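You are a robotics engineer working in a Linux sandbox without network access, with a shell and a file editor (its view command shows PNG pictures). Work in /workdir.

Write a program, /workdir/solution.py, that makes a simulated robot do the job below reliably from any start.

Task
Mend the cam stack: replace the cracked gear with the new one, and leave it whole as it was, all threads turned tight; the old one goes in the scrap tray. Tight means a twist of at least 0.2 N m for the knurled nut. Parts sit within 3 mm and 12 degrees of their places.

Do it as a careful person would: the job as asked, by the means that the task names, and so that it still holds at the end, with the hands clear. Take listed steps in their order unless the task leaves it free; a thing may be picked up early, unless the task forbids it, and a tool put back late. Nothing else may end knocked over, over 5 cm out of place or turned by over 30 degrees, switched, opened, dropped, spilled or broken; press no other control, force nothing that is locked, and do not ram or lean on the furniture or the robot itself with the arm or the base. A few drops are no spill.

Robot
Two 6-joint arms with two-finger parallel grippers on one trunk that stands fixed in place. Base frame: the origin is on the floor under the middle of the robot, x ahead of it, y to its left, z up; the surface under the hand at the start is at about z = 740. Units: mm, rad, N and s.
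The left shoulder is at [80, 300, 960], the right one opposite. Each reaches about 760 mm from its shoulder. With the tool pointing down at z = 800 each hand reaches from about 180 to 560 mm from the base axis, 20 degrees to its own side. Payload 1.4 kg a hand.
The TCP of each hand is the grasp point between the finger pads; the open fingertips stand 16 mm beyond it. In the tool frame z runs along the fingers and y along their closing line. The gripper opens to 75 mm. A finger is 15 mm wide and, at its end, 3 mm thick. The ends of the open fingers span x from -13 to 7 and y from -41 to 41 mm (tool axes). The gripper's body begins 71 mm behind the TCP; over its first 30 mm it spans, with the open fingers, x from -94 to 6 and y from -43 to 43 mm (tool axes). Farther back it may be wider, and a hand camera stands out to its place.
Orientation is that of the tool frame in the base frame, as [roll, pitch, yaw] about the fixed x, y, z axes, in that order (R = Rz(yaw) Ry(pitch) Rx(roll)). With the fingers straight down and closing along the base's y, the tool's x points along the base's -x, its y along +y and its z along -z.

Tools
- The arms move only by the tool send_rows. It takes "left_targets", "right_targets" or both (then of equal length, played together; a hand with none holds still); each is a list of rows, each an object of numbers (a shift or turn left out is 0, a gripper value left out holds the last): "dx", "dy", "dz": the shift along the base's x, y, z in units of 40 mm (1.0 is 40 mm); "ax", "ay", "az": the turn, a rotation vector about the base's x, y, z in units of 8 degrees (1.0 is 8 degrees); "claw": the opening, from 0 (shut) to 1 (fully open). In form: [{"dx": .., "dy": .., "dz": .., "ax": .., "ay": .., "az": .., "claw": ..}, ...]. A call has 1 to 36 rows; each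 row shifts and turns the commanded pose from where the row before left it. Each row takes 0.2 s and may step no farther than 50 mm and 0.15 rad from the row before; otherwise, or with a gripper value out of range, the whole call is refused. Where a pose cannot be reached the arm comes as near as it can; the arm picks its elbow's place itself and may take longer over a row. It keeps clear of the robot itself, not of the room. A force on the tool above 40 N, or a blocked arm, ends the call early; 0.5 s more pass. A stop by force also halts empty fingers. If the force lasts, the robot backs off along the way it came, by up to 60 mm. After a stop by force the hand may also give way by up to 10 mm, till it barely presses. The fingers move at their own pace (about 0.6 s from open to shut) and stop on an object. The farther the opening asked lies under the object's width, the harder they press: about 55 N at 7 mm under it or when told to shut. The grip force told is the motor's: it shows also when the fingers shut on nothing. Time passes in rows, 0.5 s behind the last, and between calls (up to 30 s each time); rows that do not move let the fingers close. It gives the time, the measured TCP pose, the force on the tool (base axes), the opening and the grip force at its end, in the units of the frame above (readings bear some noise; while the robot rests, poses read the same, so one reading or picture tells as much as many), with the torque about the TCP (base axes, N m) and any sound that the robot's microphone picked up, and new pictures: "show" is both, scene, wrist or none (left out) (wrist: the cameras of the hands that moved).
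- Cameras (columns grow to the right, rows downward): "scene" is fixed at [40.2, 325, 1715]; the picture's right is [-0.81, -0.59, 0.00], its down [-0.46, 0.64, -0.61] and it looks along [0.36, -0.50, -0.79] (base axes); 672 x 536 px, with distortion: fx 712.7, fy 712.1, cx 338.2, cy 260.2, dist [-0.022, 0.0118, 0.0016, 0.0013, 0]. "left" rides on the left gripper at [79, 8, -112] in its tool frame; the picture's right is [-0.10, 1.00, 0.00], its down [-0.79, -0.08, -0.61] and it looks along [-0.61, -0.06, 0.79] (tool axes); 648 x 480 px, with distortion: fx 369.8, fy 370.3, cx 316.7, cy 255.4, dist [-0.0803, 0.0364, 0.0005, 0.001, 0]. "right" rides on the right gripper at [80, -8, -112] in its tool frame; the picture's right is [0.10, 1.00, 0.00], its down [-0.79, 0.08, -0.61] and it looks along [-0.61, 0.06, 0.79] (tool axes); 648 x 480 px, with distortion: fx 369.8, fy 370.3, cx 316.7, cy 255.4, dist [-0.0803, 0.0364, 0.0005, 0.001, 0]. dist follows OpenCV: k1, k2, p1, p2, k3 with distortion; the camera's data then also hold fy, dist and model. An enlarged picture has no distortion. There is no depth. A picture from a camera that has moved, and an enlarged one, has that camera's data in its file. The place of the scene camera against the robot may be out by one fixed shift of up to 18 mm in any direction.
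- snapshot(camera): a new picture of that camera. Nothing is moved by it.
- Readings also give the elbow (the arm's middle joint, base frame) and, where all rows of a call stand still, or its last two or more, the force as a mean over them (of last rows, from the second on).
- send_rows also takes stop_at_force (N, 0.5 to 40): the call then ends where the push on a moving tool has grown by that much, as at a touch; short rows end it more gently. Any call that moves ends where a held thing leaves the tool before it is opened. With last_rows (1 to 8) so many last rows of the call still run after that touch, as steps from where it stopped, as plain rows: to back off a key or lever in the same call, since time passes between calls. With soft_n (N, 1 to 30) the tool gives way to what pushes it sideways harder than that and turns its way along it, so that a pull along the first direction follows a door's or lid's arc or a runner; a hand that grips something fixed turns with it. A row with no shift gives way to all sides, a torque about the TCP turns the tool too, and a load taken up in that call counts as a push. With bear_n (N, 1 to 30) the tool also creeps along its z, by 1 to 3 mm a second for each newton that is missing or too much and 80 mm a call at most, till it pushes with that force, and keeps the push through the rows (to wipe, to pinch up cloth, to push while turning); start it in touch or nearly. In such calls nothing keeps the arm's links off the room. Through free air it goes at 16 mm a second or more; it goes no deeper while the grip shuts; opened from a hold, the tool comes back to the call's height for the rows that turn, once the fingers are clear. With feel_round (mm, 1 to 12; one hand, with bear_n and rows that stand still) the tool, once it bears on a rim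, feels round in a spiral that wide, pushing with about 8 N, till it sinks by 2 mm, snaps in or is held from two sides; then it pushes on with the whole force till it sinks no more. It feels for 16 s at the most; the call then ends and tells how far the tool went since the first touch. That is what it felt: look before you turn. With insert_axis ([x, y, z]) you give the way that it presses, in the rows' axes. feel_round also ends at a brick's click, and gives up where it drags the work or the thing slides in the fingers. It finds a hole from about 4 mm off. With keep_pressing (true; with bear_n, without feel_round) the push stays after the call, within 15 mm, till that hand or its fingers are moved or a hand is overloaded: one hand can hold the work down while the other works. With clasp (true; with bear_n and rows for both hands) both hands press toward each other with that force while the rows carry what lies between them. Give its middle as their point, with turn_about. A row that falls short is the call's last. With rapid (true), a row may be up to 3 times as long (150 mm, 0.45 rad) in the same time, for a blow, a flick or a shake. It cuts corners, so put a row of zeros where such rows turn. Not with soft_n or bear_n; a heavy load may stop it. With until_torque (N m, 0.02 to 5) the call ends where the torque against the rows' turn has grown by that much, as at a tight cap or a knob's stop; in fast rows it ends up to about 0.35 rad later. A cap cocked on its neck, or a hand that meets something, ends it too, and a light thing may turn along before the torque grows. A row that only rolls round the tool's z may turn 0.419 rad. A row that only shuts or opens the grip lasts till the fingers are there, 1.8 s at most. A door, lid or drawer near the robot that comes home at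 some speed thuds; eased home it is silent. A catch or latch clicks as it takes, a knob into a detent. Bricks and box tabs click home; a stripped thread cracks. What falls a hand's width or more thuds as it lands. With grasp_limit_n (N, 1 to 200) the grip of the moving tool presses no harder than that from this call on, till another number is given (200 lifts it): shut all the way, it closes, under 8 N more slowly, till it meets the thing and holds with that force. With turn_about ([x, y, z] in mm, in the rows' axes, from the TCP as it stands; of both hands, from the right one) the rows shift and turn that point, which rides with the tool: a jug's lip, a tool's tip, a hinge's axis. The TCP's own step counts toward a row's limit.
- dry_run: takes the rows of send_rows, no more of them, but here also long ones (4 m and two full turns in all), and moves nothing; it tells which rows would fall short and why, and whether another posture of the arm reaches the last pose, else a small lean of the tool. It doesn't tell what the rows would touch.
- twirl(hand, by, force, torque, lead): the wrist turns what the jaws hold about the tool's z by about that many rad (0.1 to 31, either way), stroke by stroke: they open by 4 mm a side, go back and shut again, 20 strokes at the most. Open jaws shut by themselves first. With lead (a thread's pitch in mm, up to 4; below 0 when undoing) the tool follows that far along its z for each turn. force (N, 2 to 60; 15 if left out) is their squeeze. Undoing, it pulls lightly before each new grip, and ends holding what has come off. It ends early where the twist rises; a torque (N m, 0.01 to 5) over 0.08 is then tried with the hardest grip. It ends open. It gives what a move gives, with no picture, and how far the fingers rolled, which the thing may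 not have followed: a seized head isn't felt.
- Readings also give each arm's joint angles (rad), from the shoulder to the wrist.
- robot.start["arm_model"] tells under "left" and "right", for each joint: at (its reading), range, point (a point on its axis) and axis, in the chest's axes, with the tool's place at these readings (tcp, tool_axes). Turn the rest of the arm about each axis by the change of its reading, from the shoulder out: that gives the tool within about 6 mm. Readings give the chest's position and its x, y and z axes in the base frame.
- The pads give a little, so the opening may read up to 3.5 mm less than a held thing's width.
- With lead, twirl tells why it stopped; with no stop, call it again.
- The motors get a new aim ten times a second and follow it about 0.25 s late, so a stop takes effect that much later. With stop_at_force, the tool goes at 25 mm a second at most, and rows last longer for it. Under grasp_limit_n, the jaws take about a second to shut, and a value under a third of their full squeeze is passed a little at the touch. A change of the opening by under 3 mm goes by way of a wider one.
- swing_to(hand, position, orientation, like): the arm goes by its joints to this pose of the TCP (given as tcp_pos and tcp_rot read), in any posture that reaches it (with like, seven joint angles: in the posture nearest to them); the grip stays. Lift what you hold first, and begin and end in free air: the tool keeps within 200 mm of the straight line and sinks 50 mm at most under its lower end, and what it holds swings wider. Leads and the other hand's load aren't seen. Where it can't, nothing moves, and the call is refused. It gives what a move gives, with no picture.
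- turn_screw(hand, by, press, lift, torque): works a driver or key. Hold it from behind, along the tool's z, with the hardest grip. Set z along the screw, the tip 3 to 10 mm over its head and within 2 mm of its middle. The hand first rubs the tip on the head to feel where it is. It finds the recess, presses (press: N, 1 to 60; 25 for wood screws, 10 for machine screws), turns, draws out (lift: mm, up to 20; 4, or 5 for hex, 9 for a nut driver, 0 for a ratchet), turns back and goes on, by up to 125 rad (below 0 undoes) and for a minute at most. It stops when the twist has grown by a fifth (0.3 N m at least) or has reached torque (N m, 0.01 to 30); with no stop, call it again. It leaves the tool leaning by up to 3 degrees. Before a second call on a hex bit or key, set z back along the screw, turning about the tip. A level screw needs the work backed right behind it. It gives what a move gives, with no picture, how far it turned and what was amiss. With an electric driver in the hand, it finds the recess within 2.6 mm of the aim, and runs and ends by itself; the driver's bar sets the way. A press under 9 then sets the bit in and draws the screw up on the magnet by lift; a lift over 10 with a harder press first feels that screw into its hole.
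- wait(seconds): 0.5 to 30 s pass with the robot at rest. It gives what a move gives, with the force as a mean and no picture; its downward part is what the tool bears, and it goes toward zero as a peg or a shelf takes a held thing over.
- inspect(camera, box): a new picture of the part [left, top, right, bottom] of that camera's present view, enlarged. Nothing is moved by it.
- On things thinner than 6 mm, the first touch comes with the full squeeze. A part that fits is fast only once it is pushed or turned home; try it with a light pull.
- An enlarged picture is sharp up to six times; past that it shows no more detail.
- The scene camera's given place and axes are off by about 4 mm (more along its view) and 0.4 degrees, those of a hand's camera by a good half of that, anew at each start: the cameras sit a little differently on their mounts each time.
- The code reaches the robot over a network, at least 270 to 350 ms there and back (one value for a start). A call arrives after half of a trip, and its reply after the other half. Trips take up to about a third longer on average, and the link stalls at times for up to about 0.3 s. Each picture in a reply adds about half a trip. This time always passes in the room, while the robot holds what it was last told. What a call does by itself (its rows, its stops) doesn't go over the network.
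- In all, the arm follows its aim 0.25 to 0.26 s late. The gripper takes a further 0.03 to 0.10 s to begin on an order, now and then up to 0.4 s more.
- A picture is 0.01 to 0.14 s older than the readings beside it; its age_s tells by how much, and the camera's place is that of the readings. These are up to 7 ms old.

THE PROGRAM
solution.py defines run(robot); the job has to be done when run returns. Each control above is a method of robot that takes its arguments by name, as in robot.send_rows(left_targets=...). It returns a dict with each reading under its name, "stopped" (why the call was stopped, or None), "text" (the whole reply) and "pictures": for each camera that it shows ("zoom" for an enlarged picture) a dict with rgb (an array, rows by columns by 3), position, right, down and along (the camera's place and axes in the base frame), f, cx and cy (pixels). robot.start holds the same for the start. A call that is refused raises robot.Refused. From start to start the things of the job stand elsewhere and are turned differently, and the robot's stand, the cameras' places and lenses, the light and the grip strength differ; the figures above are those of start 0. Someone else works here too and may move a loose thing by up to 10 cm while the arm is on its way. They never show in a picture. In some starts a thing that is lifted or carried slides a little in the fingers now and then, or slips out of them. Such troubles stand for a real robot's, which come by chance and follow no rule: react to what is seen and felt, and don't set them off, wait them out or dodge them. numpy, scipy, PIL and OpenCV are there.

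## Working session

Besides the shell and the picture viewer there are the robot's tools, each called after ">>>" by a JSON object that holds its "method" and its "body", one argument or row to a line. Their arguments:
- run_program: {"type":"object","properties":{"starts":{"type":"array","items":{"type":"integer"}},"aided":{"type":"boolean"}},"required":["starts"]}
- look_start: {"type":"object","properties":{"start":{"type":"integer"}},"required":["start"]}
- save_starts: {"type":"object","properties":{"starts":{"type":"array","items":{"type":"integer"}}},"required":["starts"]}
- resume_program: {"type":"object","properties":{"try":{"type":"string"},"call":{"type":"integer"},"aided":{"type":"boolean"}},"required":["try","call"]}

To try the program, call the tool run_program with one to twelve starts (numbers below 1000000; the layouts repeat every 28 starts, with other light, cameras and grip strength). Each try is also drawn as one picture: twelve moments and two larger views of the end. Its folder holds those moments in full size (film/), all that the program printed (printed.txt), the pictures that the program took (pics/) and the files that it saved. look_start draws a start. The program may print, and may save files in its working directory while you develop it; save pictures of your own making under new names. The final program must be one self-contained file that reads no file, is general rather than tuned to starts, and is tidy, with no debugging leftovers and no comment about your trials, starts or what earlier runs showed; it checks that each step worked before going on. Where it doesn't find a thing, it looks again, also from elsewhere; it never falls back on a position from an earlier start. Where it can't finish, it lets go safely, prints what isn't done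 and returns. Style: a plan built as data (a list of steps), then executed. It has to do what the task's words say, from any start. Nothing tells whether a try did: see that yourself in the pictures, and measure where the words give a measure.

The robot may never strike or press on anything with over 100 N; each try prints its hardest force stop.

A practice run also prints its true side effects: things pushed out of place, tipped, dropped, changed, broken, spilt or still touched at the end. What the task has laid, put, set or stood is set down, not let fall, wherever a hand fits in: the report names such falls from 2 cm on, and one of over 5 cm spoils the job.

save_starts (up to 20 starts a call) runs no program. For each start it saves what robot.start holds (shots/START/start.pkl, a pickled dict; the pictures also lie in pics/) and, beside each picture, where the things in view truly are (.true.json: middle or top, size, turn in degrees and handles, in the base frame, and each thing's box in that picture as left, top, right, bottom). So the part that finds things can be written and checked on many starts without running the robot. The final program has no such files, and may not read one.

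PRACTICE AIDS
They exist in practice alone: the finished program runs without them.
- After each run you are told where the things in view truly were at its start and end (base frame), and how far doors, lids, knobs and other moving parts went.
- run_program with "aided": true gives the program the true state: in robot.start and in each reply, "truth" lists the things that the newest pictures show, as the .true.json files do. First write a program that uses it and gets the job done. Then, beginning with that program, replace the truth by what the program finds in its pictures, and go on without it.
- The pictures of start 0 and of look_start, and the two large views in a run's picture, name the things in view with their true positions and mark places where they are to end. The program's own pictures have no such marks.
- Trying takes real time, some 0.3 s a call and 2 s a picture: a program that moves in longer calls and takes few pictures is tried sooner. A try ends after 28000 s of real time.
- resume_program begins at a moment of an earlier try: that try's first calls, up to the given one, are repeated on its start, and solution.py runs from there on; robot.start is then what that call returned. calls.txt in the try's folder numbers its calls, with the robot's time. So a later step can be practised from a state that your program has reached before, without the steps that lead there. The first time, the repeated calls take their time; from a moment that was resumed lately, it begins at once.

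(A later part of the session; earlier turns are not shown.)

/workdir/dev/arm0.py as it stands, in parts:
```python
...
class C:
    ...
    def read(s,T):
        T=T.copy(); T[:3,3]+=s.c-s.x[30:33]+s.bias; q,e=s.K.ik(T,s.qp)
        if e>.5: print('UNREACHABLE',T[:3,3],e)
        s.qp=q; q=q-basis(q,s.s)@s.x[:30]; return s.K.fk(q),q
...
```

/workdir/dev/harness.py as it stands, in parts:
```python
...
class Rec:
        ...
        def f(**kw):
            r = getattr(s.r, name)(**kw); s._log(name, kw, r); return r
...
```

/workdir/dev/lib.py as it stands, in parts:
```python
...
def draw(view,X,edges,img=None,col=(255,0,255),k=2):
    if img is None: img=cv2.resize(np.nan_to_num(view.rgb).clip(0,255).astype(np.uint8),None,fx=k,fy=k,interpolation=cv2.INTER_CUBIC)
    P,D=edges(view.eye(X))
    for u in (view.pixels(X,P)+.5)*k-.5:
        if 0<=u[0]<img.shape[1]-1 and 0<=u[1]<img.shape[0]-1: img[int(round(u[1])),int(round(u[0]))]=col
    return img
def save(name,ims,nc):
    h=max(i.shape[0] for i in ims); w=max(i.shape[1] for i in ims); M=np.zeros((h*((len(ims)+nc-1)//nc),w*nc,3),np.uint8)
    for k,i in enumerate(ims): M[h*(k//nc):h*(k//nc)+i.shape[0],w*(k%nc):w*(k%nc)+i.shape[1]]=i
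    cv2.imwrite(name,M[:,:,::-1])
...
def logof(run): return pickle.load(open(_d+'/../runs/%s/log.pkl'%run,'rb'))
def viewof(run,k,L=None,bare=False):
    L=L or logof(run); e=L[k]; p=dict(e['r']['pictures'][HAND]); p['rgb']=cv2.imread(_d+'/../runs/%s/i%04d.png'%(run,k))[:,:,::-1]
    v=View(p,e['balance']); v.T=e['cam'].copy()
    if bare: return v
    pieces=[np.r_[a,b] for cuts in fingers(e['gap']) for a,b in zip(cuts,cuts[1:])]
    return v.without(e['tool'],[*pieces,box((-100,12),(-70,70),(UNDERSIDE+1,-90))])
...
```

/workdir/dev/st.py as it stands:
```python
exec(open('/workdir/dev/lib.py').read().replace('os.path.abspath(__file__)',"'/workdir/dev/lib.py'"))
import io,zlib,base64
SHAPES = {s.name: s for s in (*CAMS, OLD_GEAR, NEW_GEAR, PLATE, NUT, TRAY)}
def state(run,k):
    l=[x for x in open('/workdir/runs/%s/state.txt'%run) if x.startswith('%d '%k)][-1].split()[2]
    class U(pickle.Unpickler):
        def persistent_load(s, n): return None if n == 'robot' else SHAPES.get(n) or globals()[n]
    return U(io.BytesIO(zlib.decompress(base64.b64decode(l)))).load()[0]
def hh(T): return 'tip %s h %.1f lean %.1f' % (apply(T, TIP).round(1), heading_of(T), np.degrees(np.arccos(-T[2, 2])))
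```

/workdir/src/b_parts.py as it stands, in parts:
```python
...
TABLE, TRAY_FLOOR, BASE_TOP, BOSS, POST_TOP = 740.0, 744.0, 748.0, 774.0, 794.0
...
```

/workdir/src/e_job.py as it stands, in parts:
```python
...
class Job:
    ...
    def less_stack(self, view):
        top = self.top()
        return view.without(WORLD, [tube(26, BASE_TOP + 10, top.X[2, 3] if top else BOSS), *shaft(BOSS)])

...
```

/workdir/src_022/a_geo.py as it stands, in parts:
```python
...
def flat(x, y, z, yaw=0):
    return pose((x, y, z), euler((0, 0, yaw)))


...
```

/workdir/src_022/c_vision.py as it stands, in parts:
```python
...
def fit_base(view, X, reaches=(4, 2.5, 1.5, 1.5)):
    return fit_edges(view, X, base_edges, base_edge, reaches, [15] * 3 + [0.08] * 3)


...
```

```bash
cd /workdir && grep -a -A60 "=== 4 " runs/025_start90/out.txt | cut -c1-215; grep -a "^     S " runs/025_start90/out.txt | awk '{printf "%s/%s ", $2,$3}' | head -c 1500
```

```text
=== 4 unscrew the nut  call 22 t 36 wall 59
  23 t42 send n15   -> tip [ -0.2   0.5 895.5] h -84.2 lean 8.3 lead [ 0.2 -0.6  2.8] gap 75.1 F [-1. -1. -1.] Mz 0.04 
  24 t43 send n2 claw 41  -> tip [ -0.    0.1 895.6] h -84.5 lean 8.3 lead [-0.  -0.2  2.7] gap 40.9 F [ 1.  2. -0.] Mz 0.01 
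  25 t44 send n2   -> tip [ -0.    0.3 884.6] h -84.8 lean 7.9 lead [ 1.  -0.1  2.5] gap 40.9 F [3. 1. 0.] Mz 0.03 
  26 look
       learn base y [0.  0.2 3.1] [-3.6 -0.2] n 67 share 0.79 tip moved [ 0.3 -0.8 -1.4] 
       learn y [ 0.6 -1.8 -4.3] [ 0.9 -0.2] n 291 share 0.78 tip moved [-0.2  0.1  0.1] 
     knurled nut climb spot 0.59 n 291 share 0.78 [  0.1  -0.  870.6] [ 0.4 -0.1 -0.4] d [ 0.1 -0.  -1.7] TRUE off [ 0.1  0.  -1.9] yaw -0 tilt 0
  27 t47 send n5   -> tip [ -0.8  -1.4 861. ] h -85.4 lean 8.1 lead [ 1.9  0.  -1.8] gap 40.9 F [-4. -2. -0.] Mz -0.01 
  28 t48 send n2   -> tip [  1.2  -0.2 862. ] h -85.2 lean 8.0 lead [ 1.2  1.2 -0.6] gap 40.9 F [ 1.  2. -0.] Mz -0.01 
  29 t50 send n3 claw 0 {'grasp_limit_n': 35} -> tip [  0.3  -0.5 861.6] h -85.2 lean 8.0 lead [1.6 0.7 1. ] gap 24.5 F [-1. -1.  0.] Mz -0.01 
  30 t57 send n30  {'until_torque': 1.5} -> tip [ -0.7  -0.7 862.8] h 144.5 lean 8.0 lead [0.7 0.8 0.8] gap 24.6 F [2. 2. 3.] Mz -0.07 
     S 133 -78 -81 -81 -81 -89 -89 -89 -89 xyz 0,0,865 0,0,854 0,-1,845 0,0,835
  31 t60 send n13 claw 41 {'rapid': True} -> tip [ -1.3   0.7 862.7] h -84.3 lean 8.3 lead [ 1.3 -1.1  2.7] gap 41.3 F [2. 1. 0.] Mz 0.00 
  32 look
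       learn base y [-0.3 -0.2  5.2] [-6.4 -0.3] n 70 share 0.78 tip moved [ 0.2  0.1 -0.7] 
       learn y [-0.2  0.5  0. ] [1.1 0.4] n 279 share 0.85 tip moved [ 0.1 -0.2 -0. ] 
     knurled nut climb spot 0.71 n 279 share 0.85 [ -0.    0.  871.1] [0.5 0.2 6.8] d [-0.   0.  -0.3] TRUE off [-0.   0.1 -1.4] yaw 144 tilt 0
  33 t63 send n3 claw 0 {'grasp_limit_n': 35} -> tip [  0.3   0.5 861.5] h -84.4 lean 8.3 lead [-0.4 -0.   1. ] gap 24.9 F [ 1.  2. -1.] Mz -0.03 
  34 t70 send n30  {'until_torque': 1.5} -> tip [  0.1  -1.7 862.8] h 144.2 lean 8.0 lead [-0.5  1.7  0.7] gap 24.8 F [-2. -0.  1.] Mz -0.05 
     S 2 -78 -81 -81 -81 -89 -89 -89 -89 xyz 0,0,866 0,0,854 0,-1,845 0,0,835
  35 t74 send n13 claw 41 {'rapid': True} -> tip [ -1.5  -0.3 862.6] h -84.8 lean 8.1 lead [1.1 0.4 3.3] gap 40.7 F [2. 1. 0.] Mz -0.01 
  36 look
       learn base y [0.1 0.2 5.1] [-6.4 -0.2] n 70 share 0.78 tip moved [ 0.1 -0.  -0.7] 
       learn y [-0.   0.9  0.2] [ 1.2 -0.2] n 247 share 0.79 tip moved [-0.1 -0.3 -0.2] 
     knurled nut climb spot 0.66 n 247 share 0.79 [  0.    0.  871.3] [ 0.5 -0.   2. ] d [ 0.   0.  -0.5] TRUE off [ 0.   0.1 -2.2] yaw -90 tilt 0
  37 t76 send n2   -> tip [  0.6   0.3 863.1] h -84.9 lean 8.0 lead [3.1 0.8 4.1] gap 40.7 F [-1. -0.  0.] Mz 0.05 
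  38 t78 send n3 claw 0 {'grasp_limit_n': 35} -> tip [  0.    0.2 861.8] h -84.8 lean 8.0 lead [ 1.4 -0.2  1.6] gap 24.6 F [-0.  0.  0.] Mz -0.03 
  39 t84 send n30  {'until_torque': 1.5} -> tip [ -0.2  -1.  864. ] h 144.5 lean 8.0 lead [0.5 0.5 0.1] gap 24.6 F [3. 2. 2.] Mz -0.02 
     S -129 -78 -81 -81 -81 -89 -89 -89 -89 xyz 0,0,867 0,0,854 0,-1,845 0,0,835
  40 t88 send n13 claw 41 {'rapid': True} -> tip [ -1.1   0.1 862.6] h -84.3 lean 8.2 lead [0.4 0.8 3.6] gap 40.8 F [ 2.  1. -0.] Mz 0.03 
  41 look
       learn base y [-0.1  0.2  4.8] [-6.3 -0.3] n 69 share 0.77 tip moved [ 0.1 -0.  -0.6] 
       learn y [-0.   0.  -0.5] [0.9 0.1] n 320 share 0.82 tip moved [ 0. -0. -0.] 
     knurled nut climb spot 0.75 n 320 share 0.82 [ -0.    0.  871.6] [ 0.5  0.1 -3.5] d [-0.   0.  -0.5] TRUE off [-0.   0.1 -2.9] yaw 36 tilt 0
  42 t90 send n2   -> tip [  1.4   0.7 863.7] h -84.9 lean 7.9 lead [2.3 0.  3.7] gap 40.8 F [2. 1. 1.] Mz 0.00 
  43 t91 send n2   -> tip [ -1.6  -1.1 862.4] h -85.1 lean 8.3 lead [ 0.9 -0.4 -1.3] gap 40.8 F [1. 0. 0.] Mz -0.03 
  44 t93 send n3 claw 0 {'grasp_limit_n': 35} -> tip [ -0.2  -1.2 861.1] h -85.1 lean 8.3 lead [-0.3  0.4  1.8] gap 24.4 F [ 0.  1. -0.] Mz -0.02 
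  45 t100 send n30  {'until_torque': 1.5} -> tip [ -1.5  -1.4 862.4] h 144.3 lean 8.4 lead [1.9 0.3 0.9] gap 24.4 F [-1. -1. -0.] Mz -0.02 
     S 101 -78 -81 -81 -81 -89 -89 -89 -89 xyz 0,0,868 0,0,854 0,-1,845 0,0,835
  46 t104 send n13 claw 41 {'rapid': True} -> tip [ -1.5   1.1 862.9] h -84.2 lean 8.1 lead [ 1.1 -0.8  3.5] gap 41.3 F [-4. -2. -1.] Mz 0.07 
  47 look
       learn base y [-0.4 -0.1  4.5] [-6.8 -0.3] n 74 share 0.80 tip moved [ 0.2  0.1 -0.6] 
       learn y [-0.3  0.4  0.2] [0.8 0.3] n 346 share 0.86 tip moved [ 0.1 -0.1 -0. ] 
     knurled nut climb spot 0.76 n 346 share 0.86 [ -0.    0.  872.2] [ 0.5  0.1 -7.6] d [-0.   0.  -0.1] TRUE off [-0.   0.1 -3.3] yaw 161 tilt 0
  48 t105 send n2   -> tip [  0.4  -0.1 862.8] h -85.1 lean 8.0 lead [ 1.7 -0.4  3.6] gap 41.3 F [ 1.  1. -1.] Mz 0.01 
  49 t107 send n3 claw 0 {'grasp_limit_n': 35} -> tip [  0.3  -0.5 862.4] h -85.1 lean 8.2 lead [ 1.  -0.2  1.3] gap 24.6 F [ 0.  0. -0.] Mz 0.01 
  50 t114 send n30  {'until_torque': 1.5} -> tip [ -0.8  -0.8 863.6] h 144.0 lean 8.3 lead [0.7 0.2 0.9] gap 24.6 F [-0. -1. -1.] Mz -0.05 
     S -30 -78 -81 -81 -81 -89 -89 -89 -89 xyz 0,0,869 0,0,854 0,-1,845 0,0,835
  51 t118 send n13 claw 41 {'rapid': True} -> tip [ -2.2   0.2 863.1] h -84.2 lean 8.3 lead [1.3 0.6 3.9] gap 40.4 F [ 0. -0. -2.] Mz 0.02 
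  52 look
       learn base y [-0.2  0.3  4.6] [-6.5 -0.3] n 69 share 0.78 tip moved [ 0.1 -0.  -0.9] 
       learn y [-0.1  0.3 -0.2] [1.1 0.2] n 345 share 0.87 tip moved [ 0.  -0.1 -0.1] 
     knurled nut climb spot 0.78 n 345 share 0.87 [ -0.    0.  872.5] [  0.6   0.1 -12.5] d [-0.   0.  -0.5] TRUE off [-0.   0.1 -4. ] yaw -72 tilt 0
  53 t120 send n2   -> tip [  0.6  -0.1 862.6] h -84.9 lean 8.1 lead [ 2.2 -0.2  4.5] gap 40.4 F [ 1.  0. -0.] Mz -0.02 
  54 t122 send n3 claw 0 {'grasp_limit_n': 35} -> tip [  0.3  -0.1 862.2] h -85.0 lean 8.0 lead [ 1.4 -0.2  1.8] gap 24.5 F [ 0.  0. -0.] Mz 0.01 
  55 t128 send n30  {'until_torque': 1.5} -> tip [ -0.7  -1.  863.9] h 144.2 lean 8.1 lead [ 1.1 -0.1  0.6] gap 24.5 F [2. 2. 0.] Mz -0.05 
     S -161 -78 -81 -81 -81 -89 -89 -89 -89 xyz 0,0,869 0,0,854 0,-1,845 0,0,835
  56 t132 send n13 claw 41 {'rapid': True} -> tip [ -1.1   1.5 863.4] h -84.2 lean 8.2 lead [ 0.2 -0.4  3.9] gap 40.8 F [ 1.  1. -1.] Mz 0.01 
  57 look
       learn base y [-0.5  0.1  3.7] [-6.2 -0.3] n 69 share 0.76 tip moved [ 0.3 -0.  -0.4] 
133/-78 2/-78 -129/-78 101/-78 -30/-78 -161/-78 69/-78 -62/-78 167/-78 37/-78 -92/-78 137/-78 8/-78 -123/-78 106/-78 -25/-78 -153/-78 77/-78 -54/-78 175/-78 44/-78 -86/-78 142/-78 11/-78 -120/-78 109/-78 -22/-78 -151/-78 79/-78 -52/-78 177/-78 47/-78 -83/-78 147/-78 16/-78 -114/-78 116/-78 -14/-78 -143/-78 86/-78 -44/-78 -175/-78 55/-78 -75/-78 157/-78 25/-78 -105/-78 125/-78 -5/-78 -134/-78 97/-78 -33/-78 -163/-78 66/-78 -64/-78 167/-78 36/-78 -94/-78 136/-78 7/-78 -123/-78 107/-78 -23/-78 -153/-78 78/-78 -53/-78 177/-78 47/-78 -84/-78 147/-78 17/-78 -113/-78 117/-78 -14/-78 -145/-78 85/-78 -44/-78 -174/-78 56/-78 -73/-78 157/-78 27/-78 -12/-80 129/-80 -90/-80 51/-80 -168/-80 -27/-80 114/-80 -105/-80 -110/-80 -116/-80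 25/-80 20/-80 14/-80 -77/-80 -77/-80 
```

```bash
cd /workdir && grep -a -B42 -A45 "=== 24 " runs/025_start107/out.txt | cut -c1-215
```

```text
     S 112 150 -110 -103 -94 -92 -92 -92 -91 xyz 0,0,865 0,0,853 0,-2,844 0,-1,835
  596 t1030 send n2   -> tip [  0.4  -0.3 861.6] h 111.3 lean 7.8 lead [-0.7  0.5  0.1] gap 24.5 F [2. 0. 2.] Mz 0.28 
     S 109 149 -110 -103 -94 -92 -92 -92 -91 xyz 0,0,865 0,0,853 0,-2,844 0,-1,835
  597 t1031 send n2   -> tip [  0.3  -0.3 861.7] h 108.8 lean 7.8 lead [-0.4  0.3  0. ] gap 24.5 F [3. 1. 0.] Mz 0.27 
     S 107 147 -110 -103 -94 -92 -92 -92 -91 xyz 0,0,865 0,0,853 0,-2,844 0,-1,835
  598 t1032 send n2   -> tip [  0.5  -0.3 861.7] h 106.5 lean 7.8 lead [-0.5  0.2  0.1] gap 24.5 F [3. 1. 1.] Mz 0.25 
     S 105 147 -110 -103 -94 -92 -92 -92 -91 xyz 0,0,864 0,0,853 0,-2,844 0,-1,835
  599 t1033 send n2   -> tip [  0.3  -0.1 861.5] h 104.0 lean 7.7 lead [-0.2 -0.3  0.2] gap 24.5 F [ 1. -0.  0.] Mz 0.25 
     S 102 146 -110 -103 -94 -92 -92 -92 -91 xyz 0,0,864 0,0,853 0,-2,844 0,-1,835
  600 t1035 send n2   -> tip [  0.4  -0.2 861.6] h 101.6 lean 7.7 lead [-0.5  0.3 -0. ] gap 24.5 F [3. 0. 0.] Mz 0.26 
     S 100 145 -110 -103 -93 -92 -92 -92 -91 xyz 0,0,864 0,0,853 0,-2,844 0,-1,835
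  601 t1036 send n2   -> tip [  0.5  -0.1 861.7] h 99.1 lean 7.7 lead [-0.5  0.1  0.1] gap 24.5 F [ 3. -0.  1.] Mz 0.19 
     S 98 145 -110 -103 -93 -92 -92 -92 -91 xyz 0,0,864 0,0,853 0,-2,844 0,-1,835
  602 t1037 send n2   -> tip [  0.4  -0.1 861.4] h 96.7 lean 7.7 lead [-0.7  0.3  0.3] gap 24.5 F [-4. -2. -1.] Mz 0.25 
     S 95 144 -110 -103 -94 -92 -92 -92 -91 xyz 0,0,864 0,0,853 0,-2,844 0,-1,835
  603 t1038 send n2   -> tip [  0.5   0.1 861.5] h 94.8 lean 7.8 lead [-0.7  0.1 -0. ] gap 24.5 F [ 1. -2. -1.] Mz 0.27 
     S 93 143 -110 -103 -93 -92 -92 -92 -91 xyz 0,0,864 0,0,853 0,-2,844 0,-1,835
  604 t1040 send n2   -> tip [  0.5   0.2 861.5] h 92.6 lean 7.9 lead [-0.5 -0.   0.1] gap 24.5 F [3. 0. 1.] Mz 0.23 
     S 91 142 -110 -103 -93 -92 -92 -92 -91 xyz 0,0,864 0,0,853 0,-2,844 0,-1,835
  605 t1041 send n2   -> tip [  0.3   0.6 861.5] h 90.3 lean 7.9 lead [-0.1 -1.1  0.2] gap 24.5 F [ 0. -2.  1.] Mz 0.32 
     S 89 141 -110 -103 -93 -92 -92 -92 -91 xyz 0,0,864 0,0,853 0,-2,844 0,-1,835
  606 t1042 send n2   -> tip [  0.7   0.1 861.8] h 87.9 lean 7.8 lead [-1.   0.3 -0.2] gap 24.5 F [4. 2. 2.] Mz 0.22 
     S 87 140 -110 -103 -93 -92 -92 -92 -91 xyz 0,0,864 0,0,853 0,-2,844 0,-1,835
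  607 t1044 send n2   -> tip [  0.7   0.3 861.8] h 85.8 lean 7.9 lead [-0.6 -0.3  0.2] gap 24.5 F [8. 2. 3.] Mz 0.37 
     S 85 139 -110 -103 -93 -92 -92 -92 -91 xyz 0,0,864 0,0,853 0,-2,844 0,-1,835
  608 t1045 send n2   -> tip [  0.2   1.1 861.7] h 83.6 lean 7.9 lead [-0.  -1.7  0.2] gap 24.5 F [6. 1. 3.] Mz 0.34 
     S 82 138 -110 -103 -93 -92 -92 -92 -91 xyz 0,0,864 0,0,853 0,-2,844 0,-1,835
  609 t1046 send n2   -> tip [  0.6   0.2 861. ] h 81.2 lean 7.9 lead [-0.8  0.2  0.8] gap 24.5 F [-2. -1. -0.] Mz 0.23 
     S 80 138 -110 -103 -93 -92 -92 -92 -91 xyz 0,0,864 0,0,853 0,-2,844 0,-1,835
  610 t1048 send n2   -> tip [  0.7   0.3 861.2] h 78.7 lean 8.1 lead [-0.6 -0.3  0. ] gap 24.5 F [3. 0. 1.] Mz 0.26 
     S 78 137 -110 -103 -93 -92 -92 -92 -91 xyz 0,0,864 0,0,853 0,-2,844 0,-1,835
  611 t1049 send n2   -> tip [  0.5   0.3 861.2] h 76.3 lean 8.0 lead [-0.7 -0.4  0.1] gap 24.5 F [4. 2. 2.] Mz 0.27 
     S 76 136 -110 -103 -93 -92 -92 -92 -91 xyz 0,0,864 0,0,853 0,-2,844 0,-1,835
  612 t1050 send n2   -> tip [  0.5   0.5 861.1] h 74.1 lean 8.0 lead [-0.5 -0.6  0.2] gap 24.5 F [ 2. -0.  1.] Mz 0.26 
     S 73 135 -110 -103 -93 -92 -92 -92 -91 xyz 0,0,864 0,0,853 0,-2,844 0,-1,835
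  613 t1051 send n2   -> tip [  0.6   0.5 861.2] h 72.0 lean 8.1 lead [-0.6 -0.4  0.1] gap 24.5 F [ 1. -0. -0.] Mz 0.25 
     S 71 134 -110 -103 -93 -92 -92 -92 -91 xyz 0,0,864 0,0,853 0,-2,844 0,-1,835
  614 t1053 send n2   -> tip [  0.8   0.4 861.1] h 71.1 lean 8.0 lead [-0.9 -0.5  0.2] gap 24.5 F [3. 1. 2.] Mz 0.54 
     S 71 135 -109 -102 -93 -92 -92 -92 -91 xyz 0,0,864 0,0,853 0,-2,844 0,0,835
  615 t1054 send n1   -> tip [  0.7   0.5 861. ] h 71.0 lean 8.0 lead [-0.8 -0.5  0.3] gap 24.5 F [ 2. -1.  0.] Mz 0.50 
  616 t1055 send n2 claw 41  -> tip [ -1.2   1.1 861. ] h 67.9 lean 8.1 lead [ 1.1 -1.   0.2] gap 41.5 F [0. 1. 1.] Mz 0.01 
TIGHT 71 135 -108 -102 -93 -92 -92 -92 -91 xyz 0,0,864 0,0,853 0,-2,845 0,0,835
=== 24 straighten the cams  call 616 t 1055 wall 1661
  617 t1059 send n16   -> tip [ -0.9   3.2 884.2] h -33.2 lean 9.9 lead [ 1.1 -3.1  1.8] gap 41.5 F [7. 4. 1.] Mz 0.01 
  618 t1061 send n2 claw 63  -> tip [ -0.4   2.8 883.5] h -33.4 lean 9.9 lead [ 0.5 -2.7  2.5] gap 62.5 F [1. 0. 0.] Mz 0.03 
  619 t1062 send n2   -> tip [  0.5   0.9 868.4] h -34.6 lean 10.3 lead [ 0.9 -3.2  0.8] gap 62.5 F [1. 1. 1.] Mz 0.02 
  620 look
       learn base y [-0.1 -0.6  0.3] [0.3 0.1] n 107 share 0.90 tip moved [-0.1  0.5 -0. ] 
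  621 t1065 send n5   -> tip [  1.1  -1.8 843.3] h -53.4 lean 10.0 lead [-0.6 -2.6 -3.1] gap 62.5 F [ 0. -1.  1.] Mz 0.00 
  622 t1066 send n2   -> tip [ -0.   -1.7 843.2] h -53.0 lean 10.1 lead [ 0.3 -0.6  3.5] gap 62.5 F [0. 1. 0.] Mz 0.00 
  623 t1067 send n2   -> tip [  0.   -1.2 845.5] h -52.9 lean 10.1 lead [0.8 1.1 4. ] gap 62.5 F [ 0. -1. -0.] Mz 0.02 
  624 t1068 send n2   -> tip [  0.8   0.1 845. ] h -53.1 lean 9.9 lead [-0.5  0.8  2.4] gap 62.5 F [5. 2. 1.] Mz 0.01 
  625 t1071 send n3 claw 0 {'grasp_limit_n': 35} -> tip [  0.9   0.5 844.1] h -52.2 lean 10.0 lead [-0.3 -0.5  1.1] gap 44.9 F [-1.  0. -0.] Mz 0.13 
  626 t1072 send n5   -> tip [  0.2   0.9 844.1] h -32.2 lean 9.8 lead [ 0.4 -0.2 -0. ] gap 44.9 F [2. 1. 1.] Mz -0.23 
  627 t1074 send n2 claw 63  -> tip [  0.8   1.  843.2] h -31.3 lean 9.9 lead [ 0.  -0.2  1. ] gap 62.9 F [ 1. -0.  1.] Mz -0.05 
  628 t1076 send n7   -> tip [  0.   -0.8 891.2] h -34.1 lean 10.3 lead [ 0.7 -0.4  4.8] gap 62.9 F [-1. -0.  0.] Mz 0.03 
  629 t1082 send n26   -> tip [  2.2  -0.5 882.2] h 140.9 lean 7.9 lead [-2.   0.4 -0.1] gap 62.9 F [ 0. -1.  1.] Mz -0.05 
  630 t1085 send n2 claw 41  -> tip [  0.5   0.3 882.4] h 141.3 lean 8.3 lead [-0.3 -0.4 -0.3] gap 40.9 F [6. 3. 2.] Mz 0.05 
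  631 t1086 send n2   -> tip [  1.   -0.3 880.9] h 140.0 lean 7.9 lead [-0.4 -0.5  1. ] gap 40.9 F [2. 0. 0.] Mz 0.02 
  632 look
       learn base y [ 0.3 -0.6  0.1] [-0.3  0.3] n 83 share 0.85 tip moved [-0.2  0.5  0.1] 
       learn y [ 0.4 -0.3  0.5] [-1.2 -1.1] n 281 share 0.87 tip moved [ 0.  -0.1 -0. ] 
     knurled nut climb spot 0.77 n 281 share 0.87 [  0.    0.  869.9] [-0.6 -0.5 19.2] d [ 0.   0.  -0.1] TRUE off [ 0.1 -0.  -1.6] yaw -162 tilt 0
  633 t1088 send n4   -> tip [  0.9   0.5 863.7] h 139.7 lean 7.8 lead [-1.  -1.3 -1.8] gap 40.9 F [0. 0. 0.] Mz -0.01 
  634 t1090 send n2   -> tip [ -1.3  -0.3 857. ] h 140.1 lean 8.3 lead [-0.9 -0.7 -2.8] gap 40.9 F [1. 1. 0.] Mz -0.03 
  635 t1091 send n3 claw 0 {'grasp_limit_n': 200} -> tip [ -0.6   0.5 856.6] h 140.3 lean 8.2 lead [-0.5 -1.4  0.7] gap 32.5 F [ 0. -1.  0.] Mz -0.02 
straighten the cams: the fingers missed the nut
  636 t1093 send n2 claw 68  -> tip [ -0.6   1.  858. ] h 140.7 lean 8.3 lead [-0.6 -2.1 -0.9] gap 68.3 F [-4. -2. -1.] Mz 0.01 
  637 t1099 send n26   -> tip [ -2.    3.1 886.5] h -33.0 lean 10.0 lead [ 1.4 -2.3 -0.6] gap 68.3 F [ 0. -0. -0.] Mz 0.01 
  638 t1100 send n2 claw 63  -> tip [ -1.    3.2 886.6] h -33.2 lean 10.1 lead [ 0.5 -2.5 -0.8] gap 63.2 F [-2. -1.  0.] Mz 0.04 
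  639 t1102 send n2   -> tip [ -1.8   1.  866.5] h -34.6 lean 10.1 lead [ 1.1 -2.8  3.4] gap 63.2 F [ 2.  0. -0.] Mz -0.01 
  640 look
       learn base y [-0.3 -0.2  0.3] [0.6 0.2] n 110 share 0.89 tip moved [0.1 0.1 0.1] 
STRAIGHT 91 156 -87 -90 -89 -90 -90 -90 -91 xyz 0,0,864 0,0,854 0,-1,845 0,0,835
=== 25 clear the hand  call 640 t 1102 wall 1700
  641 t1105 send n7   -> tip [-148.6  -59.5  928.7] h 0.4 lean 10.3 lead [-0.8 -1.6  1.3] gap 63.2 F [ 0. -0. -1.] Mz -0.05 
  642 t1106 send n2 claw 75  -> tip [-148.9  -59.2  928.8] h 0.7 lean 10.3 lead [-0.5 -1.9  1.2] gap 75.0 F [1. 0. 1.] Mz 0.02 
  643 t1107 send n2   -> tip [-151.1  -59.5  928.9] h 0.3 lean 9.7 lead [-0.  -2.2  2.6] gap 75.0 F [ 1.  0. -0.] Mz 0.02 
The cam stack is mended.
END t 1107 wall 1703
```

```bash
cd /workdir && for f in runs/025_start*/out.txt runs/022_start*/out.txt; do echo -n "$f: "; grep -a -B22 "^TIGHT" $f | grep -a -o "Mz [-0-9.]*\|^TIGHT" | tr '\n' ' ' | sed 's/Mz //g'; echo; done; python3 - <<'E'
exec(open('/workdir/dev/st.py').read())
run='025_start90'; L=logof(run); ims=[]
for k in (26,41):
    v=viewof(run,k,L); job=state(run,4); v2=job.less_stack(v); f=fit_base(v2,flat(0,0,BASE_TOP))
    im=draw(viewof(run,k,L,True),flat(0,0,BASE_TOP),base_edges,None,(255,0,255),2); im=draw(v,f.X,base_edges,im,(255,255,0),2); ims.append(im[:640,200:1200])
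    print(f.X,f.count,f.share,np.sqrt(np.diag(f.cov)))
save('/tmp/a.png',ims,2)
E
```

```text
runs/025_start100/out.txt: -0.02 -0.03 0.07 0.02 0.00 -0.02 -0.02 -0.03 0.01 -0.23 0.45 0.42 0.02 TIGHT 
runs/025_start102/out.txt: 0.00 0.04 0.05 0.05 0.00 -0.05 -0.02 0.02 -0.37 0.44 0.41 0.04 TIGHT 
runs/025_start103/out.txt: 0.24 0.26 0.23 0.27 0.25 0.21 0.26 0.27 0.24 0.56 0.51 0.03 TIGHT -0.01 0.04 -0.16 0.19 0.27 0.16 0.19 0.19 0.19 0.59 0.53 0.05 TIGHT 
runs/025_start107/out.txt: 0.32 0.22 0.37 0.34 0.23 0.26 0.27 0.26 0.25 0.54 0.50 0.01 TIGHT 
runs/025_start84/out.txt: 0.07 -0.01 0.02 -0.01 -0.01 0.01 -0.24 0.43 0.36 0.43 0.42 0.03 TIGHT 
runs/025_start87/out.txt: 0.01 0.02 0.02 -0.01 0.01 -0.02 -0.41 0.35 0.42 0.41 0.07 TIGHT 
runs/025_start89/out.txt: -0.02 0.01 0.06 0.07 0.08 -0.05 0.01 0.00 0.02 -0.18 0.41 0.44 0.04 TIGHT 
runs/025_start90/out.txt: 0.04 -0.03 0.03 0.04 0.05 0.02 0.02 -0.01 0.00 -0.32 0.43 0.45 0.00 TIGHT 
runs/025_start94/out.txt: 0.25 0.26 0.25 0.25 0.28 0.28 0.27 0.28 0.36 0.48 0.45 0.04 TIGHT 0.02 -0.03 -0.02 -0.18 0.20 0.18 0.21 0.20 0.20 0.28 0.58 0.58 0.02 TIGHT 
runs/025_start95/out.txt: 0.02 0.07 -0.04 -0.01 -0.03 0.02 -0.34 0.40 0.33 0.45 0.44 0.00 TIGHT 
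runs/025_start98/out.txt: 0.03 0.03 0.08 -0.01 -0.01 0.01 0.00 -0.33 0.37 0.57 0.46 0.03 TIGHT 
runs/025_start99/out.txt: -0.02 0.06 0.03 -0.01 -0.05 -0.01 0.00 -0.41 0.35 0.43 0.39 0.07 TIGHT 
runs/022_start57/out.txt: 0.10 0.06 0.02 -0.05 -0.02 -0.01 -0.04 -0.53 0.38 0.46 0.44 0.02 TIGHT 
runs/022_start58/out.txt: 0.21 0.26 0.25 0.28 0.29 0.31 0.28 0.31 0.32 0.59 0.62 0.02 TIGHT -0.02 0.00 -0.14 0.18 0.19 0.16 0.16 0.22 0.20 0.49 0.51 0.02 TIGHT 
runs/022_start60/out.txt: 0.03 0.03 0.08 -0.04 -0.01 -0.03 -0.42 0.36 0.44 0.39 0.03 TIGHT 
runs/022_start63/out.txt: 0.01 0.06 0.09 0.05 -0.03 0.01 0.03 0.03 -0.45 0.53 0.41 0.07 TIGHT 
runs/022_start64/out.txt: 0.05 0.05 -0.01 -0.06 -0.04 -0.01 -0.29 0.45 0.38 0.45 0.44 0.00 TIGHT 
runs/022_start65/out.txt: 0.01 0.00 0.00 0.00 -0.02 -0.04 -0.29 0.45 0.43 0.04 TIGHT 
runs/022_start68/out.txt: 0.02 0.04 0.01 -0.03 -0.04 -0.01 -0.28 0.29 0.41 0.42 0.06 TIGHT 
runs/022_start69/out.txt: 0.05 0.05 -0.02 0.00 0.02 -0.02 -0.01 -0.30 0.38 0.42 0.39 0.04 TIGHT 
runs/022_start73/out.txt: 0.07 -0.06 -0.02 0.01 -0.45 0.39 0.36 0.38 0.38 0.39 0.41 0.06 TIGHT 
runs/022_start76/out.txt: -0.03 -0.01 0.02 0.01 0.03 -0.03 -0.04 -0.04 -0.26 0.48 0.44 0.06 TIGHT 
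runs/022_start77/out.txt: 
runs/022_start78/out.txt: 
[[  1.    -0.    -0.    -0.07]
 [  0.     1.     0.07   0.13]
 [  0.    -0.07   1.   749.98]
 [  0.     0.     0.     1.  ]] 73 0.8248587570621468 [ 0.62 14.97  2.62  0.02  0.08  0.  ]
[[  1.    -0.    -0.    -0.07]
 [  0.01   0.99   0.11   0.19]
 [  0.    -0.11   0.99 752.13]
 [  0.     0.     0.     1.  ]] 71 0.7845303867403315 [0.63 0.37 2.51 0.01 0.08 0.01]
```

View /tmp/a.png

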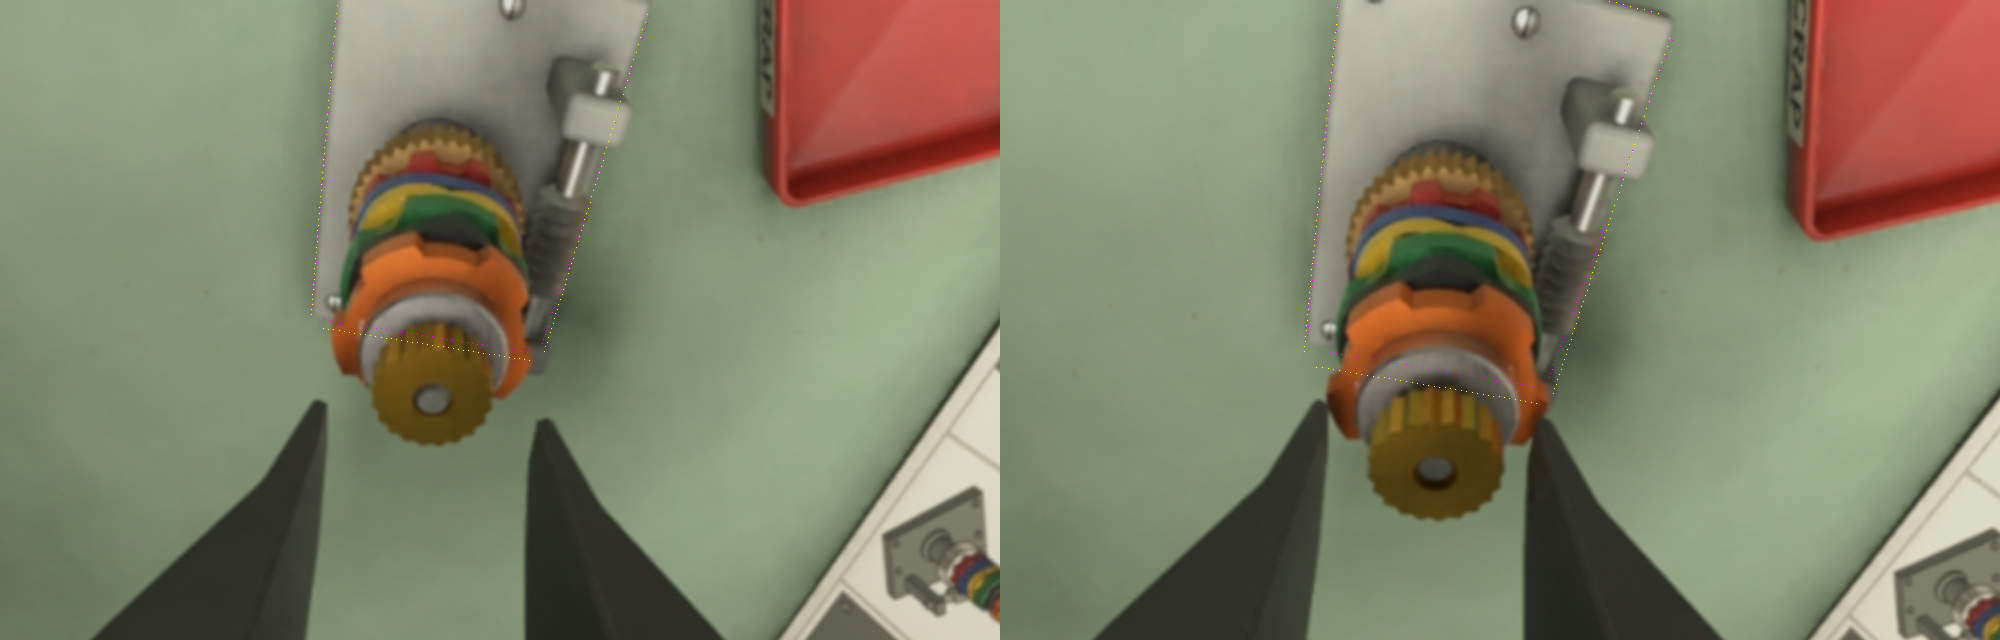

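```bash
cd /workdir && cp -r src src_025 && cat src/a_geo.py src/b_parts.py
```

```text
from copy import copy
from dataclasses import dataclass

import cv2
import numpy as np
from scipy.spatial.transform import Rotation

inv, norm, rad = np.linalg.inv, np.linalg.norm, np.radians


# ---------------------------------------------------------------- geometry

def pose(p=(0, 0, 0), R=np.eye(3)):
    T = np.eye(4)
    T[:3, :3], T[:3, 3] = R, p
    return T


def turn(v):
    return cv2.Rodrigues(np.array(v, float))[0]


def turn_of(R):
    return Rotation.from_matrix(R).as_rotvec()


def euler(degrees):
    return Rotation.from_euler("xyz", degrees, degrees=True).as_matrix()


def apply(T, P):
    return np.asarray(P, float) @ T[:3, :3].T + T[:3, 3]


def nudged(T, d):
    """T shifted by d[:3] and turned by d[3:], both in its own axes."""
    return T @ pose(d[:3], turn(d[3:]))


def offset(A, B):
    """The nudge that takes A to B."""
    D = inv(A) @ B
    return np.r_[D[:3, 3], turn_of(D[:3, :3])]


def wrap(degrees):
    return (degrees + 180) % 360 - 180


def flat(x, y, z, yaw=0):
    return pose((x, y, z), euler((0, 0, yaw)))


def yaw_of(T):
    return np.degrees(np.arctan2(T[1, 0], T[0, 0]))


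def tilt_of(T):
    return np.degrees(np.arccos(np.clip(T[2, 2], -1, 1)))


def hand_axes(heading, lean):
    """Fingers down, the camera looking along heading, the fingertips leaning that way by lean."""
    return euler((0, -lean, heading)) @ np.diag([-1.0, 1, -1])


def between(A, B, share):
    return pose(A[:3, 3] + share * (B[:3, 3] - A[:3, 3]),
                turn(share * turn_of(B[:3, :3] @ A[:3, :3].T)) @ A[:3, :3])


def jacobian(f, x, steps):
    y = f(x)
    return np.array([(f(x + d) - y) / s for d, s in zip(np.diag(steps), steps)]).T


class Links:
    """Kinematics of one arm: a swivel, three parallel joints, a side joint and a roll."""
    JOINTS = [0, 1, 3, 4, 5, 6]

    def __init__(self, start, hand):
        model = start["arm_model"][hand]
        q, self.range, point = (np.array(model[k])[self.JOINTS] for k in ("at", "range", "point"))
        self.base = np.round(start["chest position"]) + [*point[0, :2], point[1, 2]]
        plane = (point - [*point[0, :2], point[1, 2]]) @ turn((0, 0, q[0]))
        upper, fore = np.diff(plane[1:4, ::2], axis=0)
        self.shoulder, self.upper, self.fore = plane[1, 0], norm(upper), norm(fore)
        self.bend = np.arctan2(*fore) - q[1] - q[2]
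        self.wrist = (plane[4, ::2] - plane[3, ::2]) @ [np.sin(q[1:4].sum()), np.cos(q[1:4].sum())]
        self.tool = np.zeros(3)
        T = self.forward(q)
        self.tool = (np.round(start["chest position"]) + model["tcp"] - T[:3, 3]) @ T[:3, :3]

    def forward(self, q):
        a = np.array([q[1], q[1] + q[2] + self.bend, q[1] + q[2] + q[3]])
        lengths = np.array([self.upper, self.fore, self.wrist])
        swivel = turn((0, 0, q[0]))
        R = swivel @ turn((0, a[2], 0)) @ turn((q[4] - np.pi / 2, 0, 0)) @ turn((0, 0, q[5]))
        wrist = swivel @ [self.shoulder + lengths @ np.sin(a), 0, lengths @ np.cos(a)]
        return pose(self.base + wrist + R @ self.tool, R)

    def inverse(self, T):
        """The joint angles with the elbow up; a pose too far off gives a straight arm."""
        w = T[:3, 3] - T[:3, :3] @ self.tool - self.base
        swivel = np.arctan2(w[1], w[0])
        R = turn((0, 0, -swivel)) @ T[:3, :3]
        pitch = np.arctan2(R[0, 2], R[2, 2]) % (2 * np.pi)
        u = np.hypot(w[0], w[1]) - self.shoulder - self.wrist * np.sin(pitch)
        v = w[2] - self.wrist * np.cos(pitch)
        elbow = np.arccos(np.clip((u * u + v * v - self.upper ** 2 - self.fore ** 2)
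                                  / (2 * self.upper * self.fore), -1, 1))
        lift = np.arctan2(u, v) - np.arctan2(self.fore * np.sin(elbow),
                                             self.upper + self.fore * np.cos(elbow))
        return np.array([swivel, lift, elbow - self.bend, pitch - lift - elbow + self.bend,
                         np.pi / 2 - np.arcsin(R[1, 2]), np.arctan2(R[1, 0], R[1, 1])])

    def margin(self, q):
        """Degrees left before a joint's end or a straight elbow."""
        return np.degrees(min(*(q - self.range[:, 0]), *(self.range[:, 1] - q), q[2] + self.bend - 0.35))

    def within(self, q):
        low, high = self.range[:, 0] + rad(2.5), self.range[:, 1] - rad(2.5)
        low[2] = 0.39 - self.bend
        return np.clip(q, low, high)


# ---------------------------------------------------------------- the kit
# The stack's frame has the base's axes, its origin on the floor under the shaft, the key toward -x.
# A part's frame lies in the middle of its top face, its keyway toward -x.

TABLE, TRAY_FLOOR, BASE_TOP, BOSS, POST_TOP = 740.0, 744.0, 748.0, 774.0, 794.0
KEY_TOP, SHOULDER, THREAD_TOP, STUD_TOP = 848.0, 858.0, 865.0, 873.0
PITCH = 1.2
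KIT_BORDER, RIGHT_BORDER = 240.0, -350.0
MAT, METAL = np.array([124.0, 139.0, 111.0]), (160, 156, 150)


def loop(points, z=0.0):
    """A closed line in a level plane, with its inside to the left."""
    return np.c_[points, np.full(len(points), z)]


def circle(radius, z=0.0, count=60):
    angles = np.arange(count) * 2 * np.pi / count
    return loop(np.c_[np.cos(angles) * radius, np.sin(angles) * radius], z)


def oblong(x, y, corner):
    ring = circle(1, count=24) @ turn((0, 0, -0.13))
    return corner * ring + np.sign(ring) * (x - corner, y - corner, 0)


def lobed(radii, lobes, phase=0.0, profile=()):
    """A rim that goes from each lobe (0, 1) down to the next hollow (1, 0) by the profile's points."""
    angles = np.arange(0, 360, 0.5)
    share = np.interp(abs(wrap((angles - phase) * lobes)) / 180, *zip((0, 1), *profile, (1, 0)))
    return circle(np.interp(share, (0, 1), radii), count=len(angles))


def box(x, y, z):
    return np.array([(a, b, c) for a in x for b in y for c in z], float)


def tube(radius, low, high):
    return np.r_[circle(radius, low, 16), circle(radius, high, 16)]


def sampled(line, step):
    """Points along an open line, and its direction at each."""
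    along = np.r_[0, np.cumsum(norm(np.diff(line, axis=0), axis=1))]
    s = np.arange(step / 2, along[-1], step)
    P, before, after = (np.array([np.interp(s + d, along, c) for c in line.T]).T for d in (0, -step / 3, step / 3))
    return P, (after - before) / norm(after - before, axis=1)[:, None]


def closed(line):
    return np.r_[line, line[:1]]


@dataclass(eq=False)
class Shape:
    """A flat thing: its colour in half shade, how deep its wall shows, the rim of its top, the holes and
    marks on it, and how far it may swing round when it is handled."""
    name: str
    colour: tuple
    height: float
    wall: float
    rim: np.ndarray
    marks: list
    period: float = 360
    yaw_step: float = 3
    swing: float = 15
    shine: float = 0.9

    @property
    def radius(self):
        return norm(self.rim, axis=1).max()

    @property
    def body(self):
        return tube(self.radius + 1, -self.height, 0)

    def edges(self, eye):
        """Points on the edges that show from there, and their directions."""
        step = self.radius / 40
        P, D = sampled(closed(self.rim), step)
        foot = P - (0, 0, self.wall)
        sight = (eye - foot)[:, :2] / norm((eye - foot)[:, :2], axis=1)[:, None]
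        near = (sight[:, 0] * D[:, 1] - sight[:, 1] * D[:, 0] > 0.3) & ((foot[:, :2] * sight).sum(1) > 0)
        near &= self.wall > 0
        lines = [(P, D), (foot[near], D[near]), *(sampled(closed(mark[::-1]), step) for mark in self.marks)]
        return [np.concatenate(column) for column in zip(*lines)]


BASE = loop([(-37, -62), (53, -62), (53, 62), (-37, 62)])
KEYED_HOLE = loop([(-5.9, -2.7), *np.roll(circle(6.5)[:, :2], 25, 0)[:51], (-5.9, 2.7), (-9.3, 2.7), (-9.3, -2.7)])
ARROW = loop([(-16.8, -2.9), (-10.4, 0), (-16.8, 2.9)])

CAMS = [Shape(name + " cam", colour, 10, 7, lobed((20.85, 23.85), *lobes), [KEYED_HOLE, ARROW])
        for name, colour, *lobes in (("red", (125, 37, 33), 9, 30, [(0.375, 1), (0.6, 0)]),
                                     ("blue", (33, 52, 88), 3, 30, [(0.2, 0.92), (0.8, 0.08)]),
                                     ("yellow", (145, 117, 29), 4, 45, [(0.33, 0.87), (0.67, 0.5)]),
                                     ("green", (37, 80, 43), 4, 0, [(0.6, 1), (0.845, 0)]),
                                     ("black", (38, 36, 34), 6, 30),
                                     ("orange", (132, 64, 26), 5, 54, [(0.44, 1), (0.555, 0)]))]
OLD_GEAR, NEW_GEAR = (Shape(name, colour, 16, 12, lobed((24, 26), 40), [KEYED_HOLE], yaw_step=1.5, swing=4)
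                      for name, colour in (("cracked gear", (95, 72, 39)), ("new gear", (165, 160, 147))))
PLATE = Shape("pressure plate", (115, 111, 103), 8, 0, circle(16.8, -1.15, 360), [circle(7, -0.3, 360)],
              yaw_step=360, shine=1.0)
NUT = Shape("knurled nut", (95, 72, 19), 15, 9.7, lobed((12, 13), 20), [circle(4.25)], period=18, shine=1.5)
HUB = 8.0
NUT_BODY = np.r_[tube(12.8, -NUT.wall, 0), circle(HUB, -NUT.height, 16)]
TRAY = Shape("scrap tray", (165, 48, 43), 22, 22, oblong(54, 44, 8), [], period=180)
```

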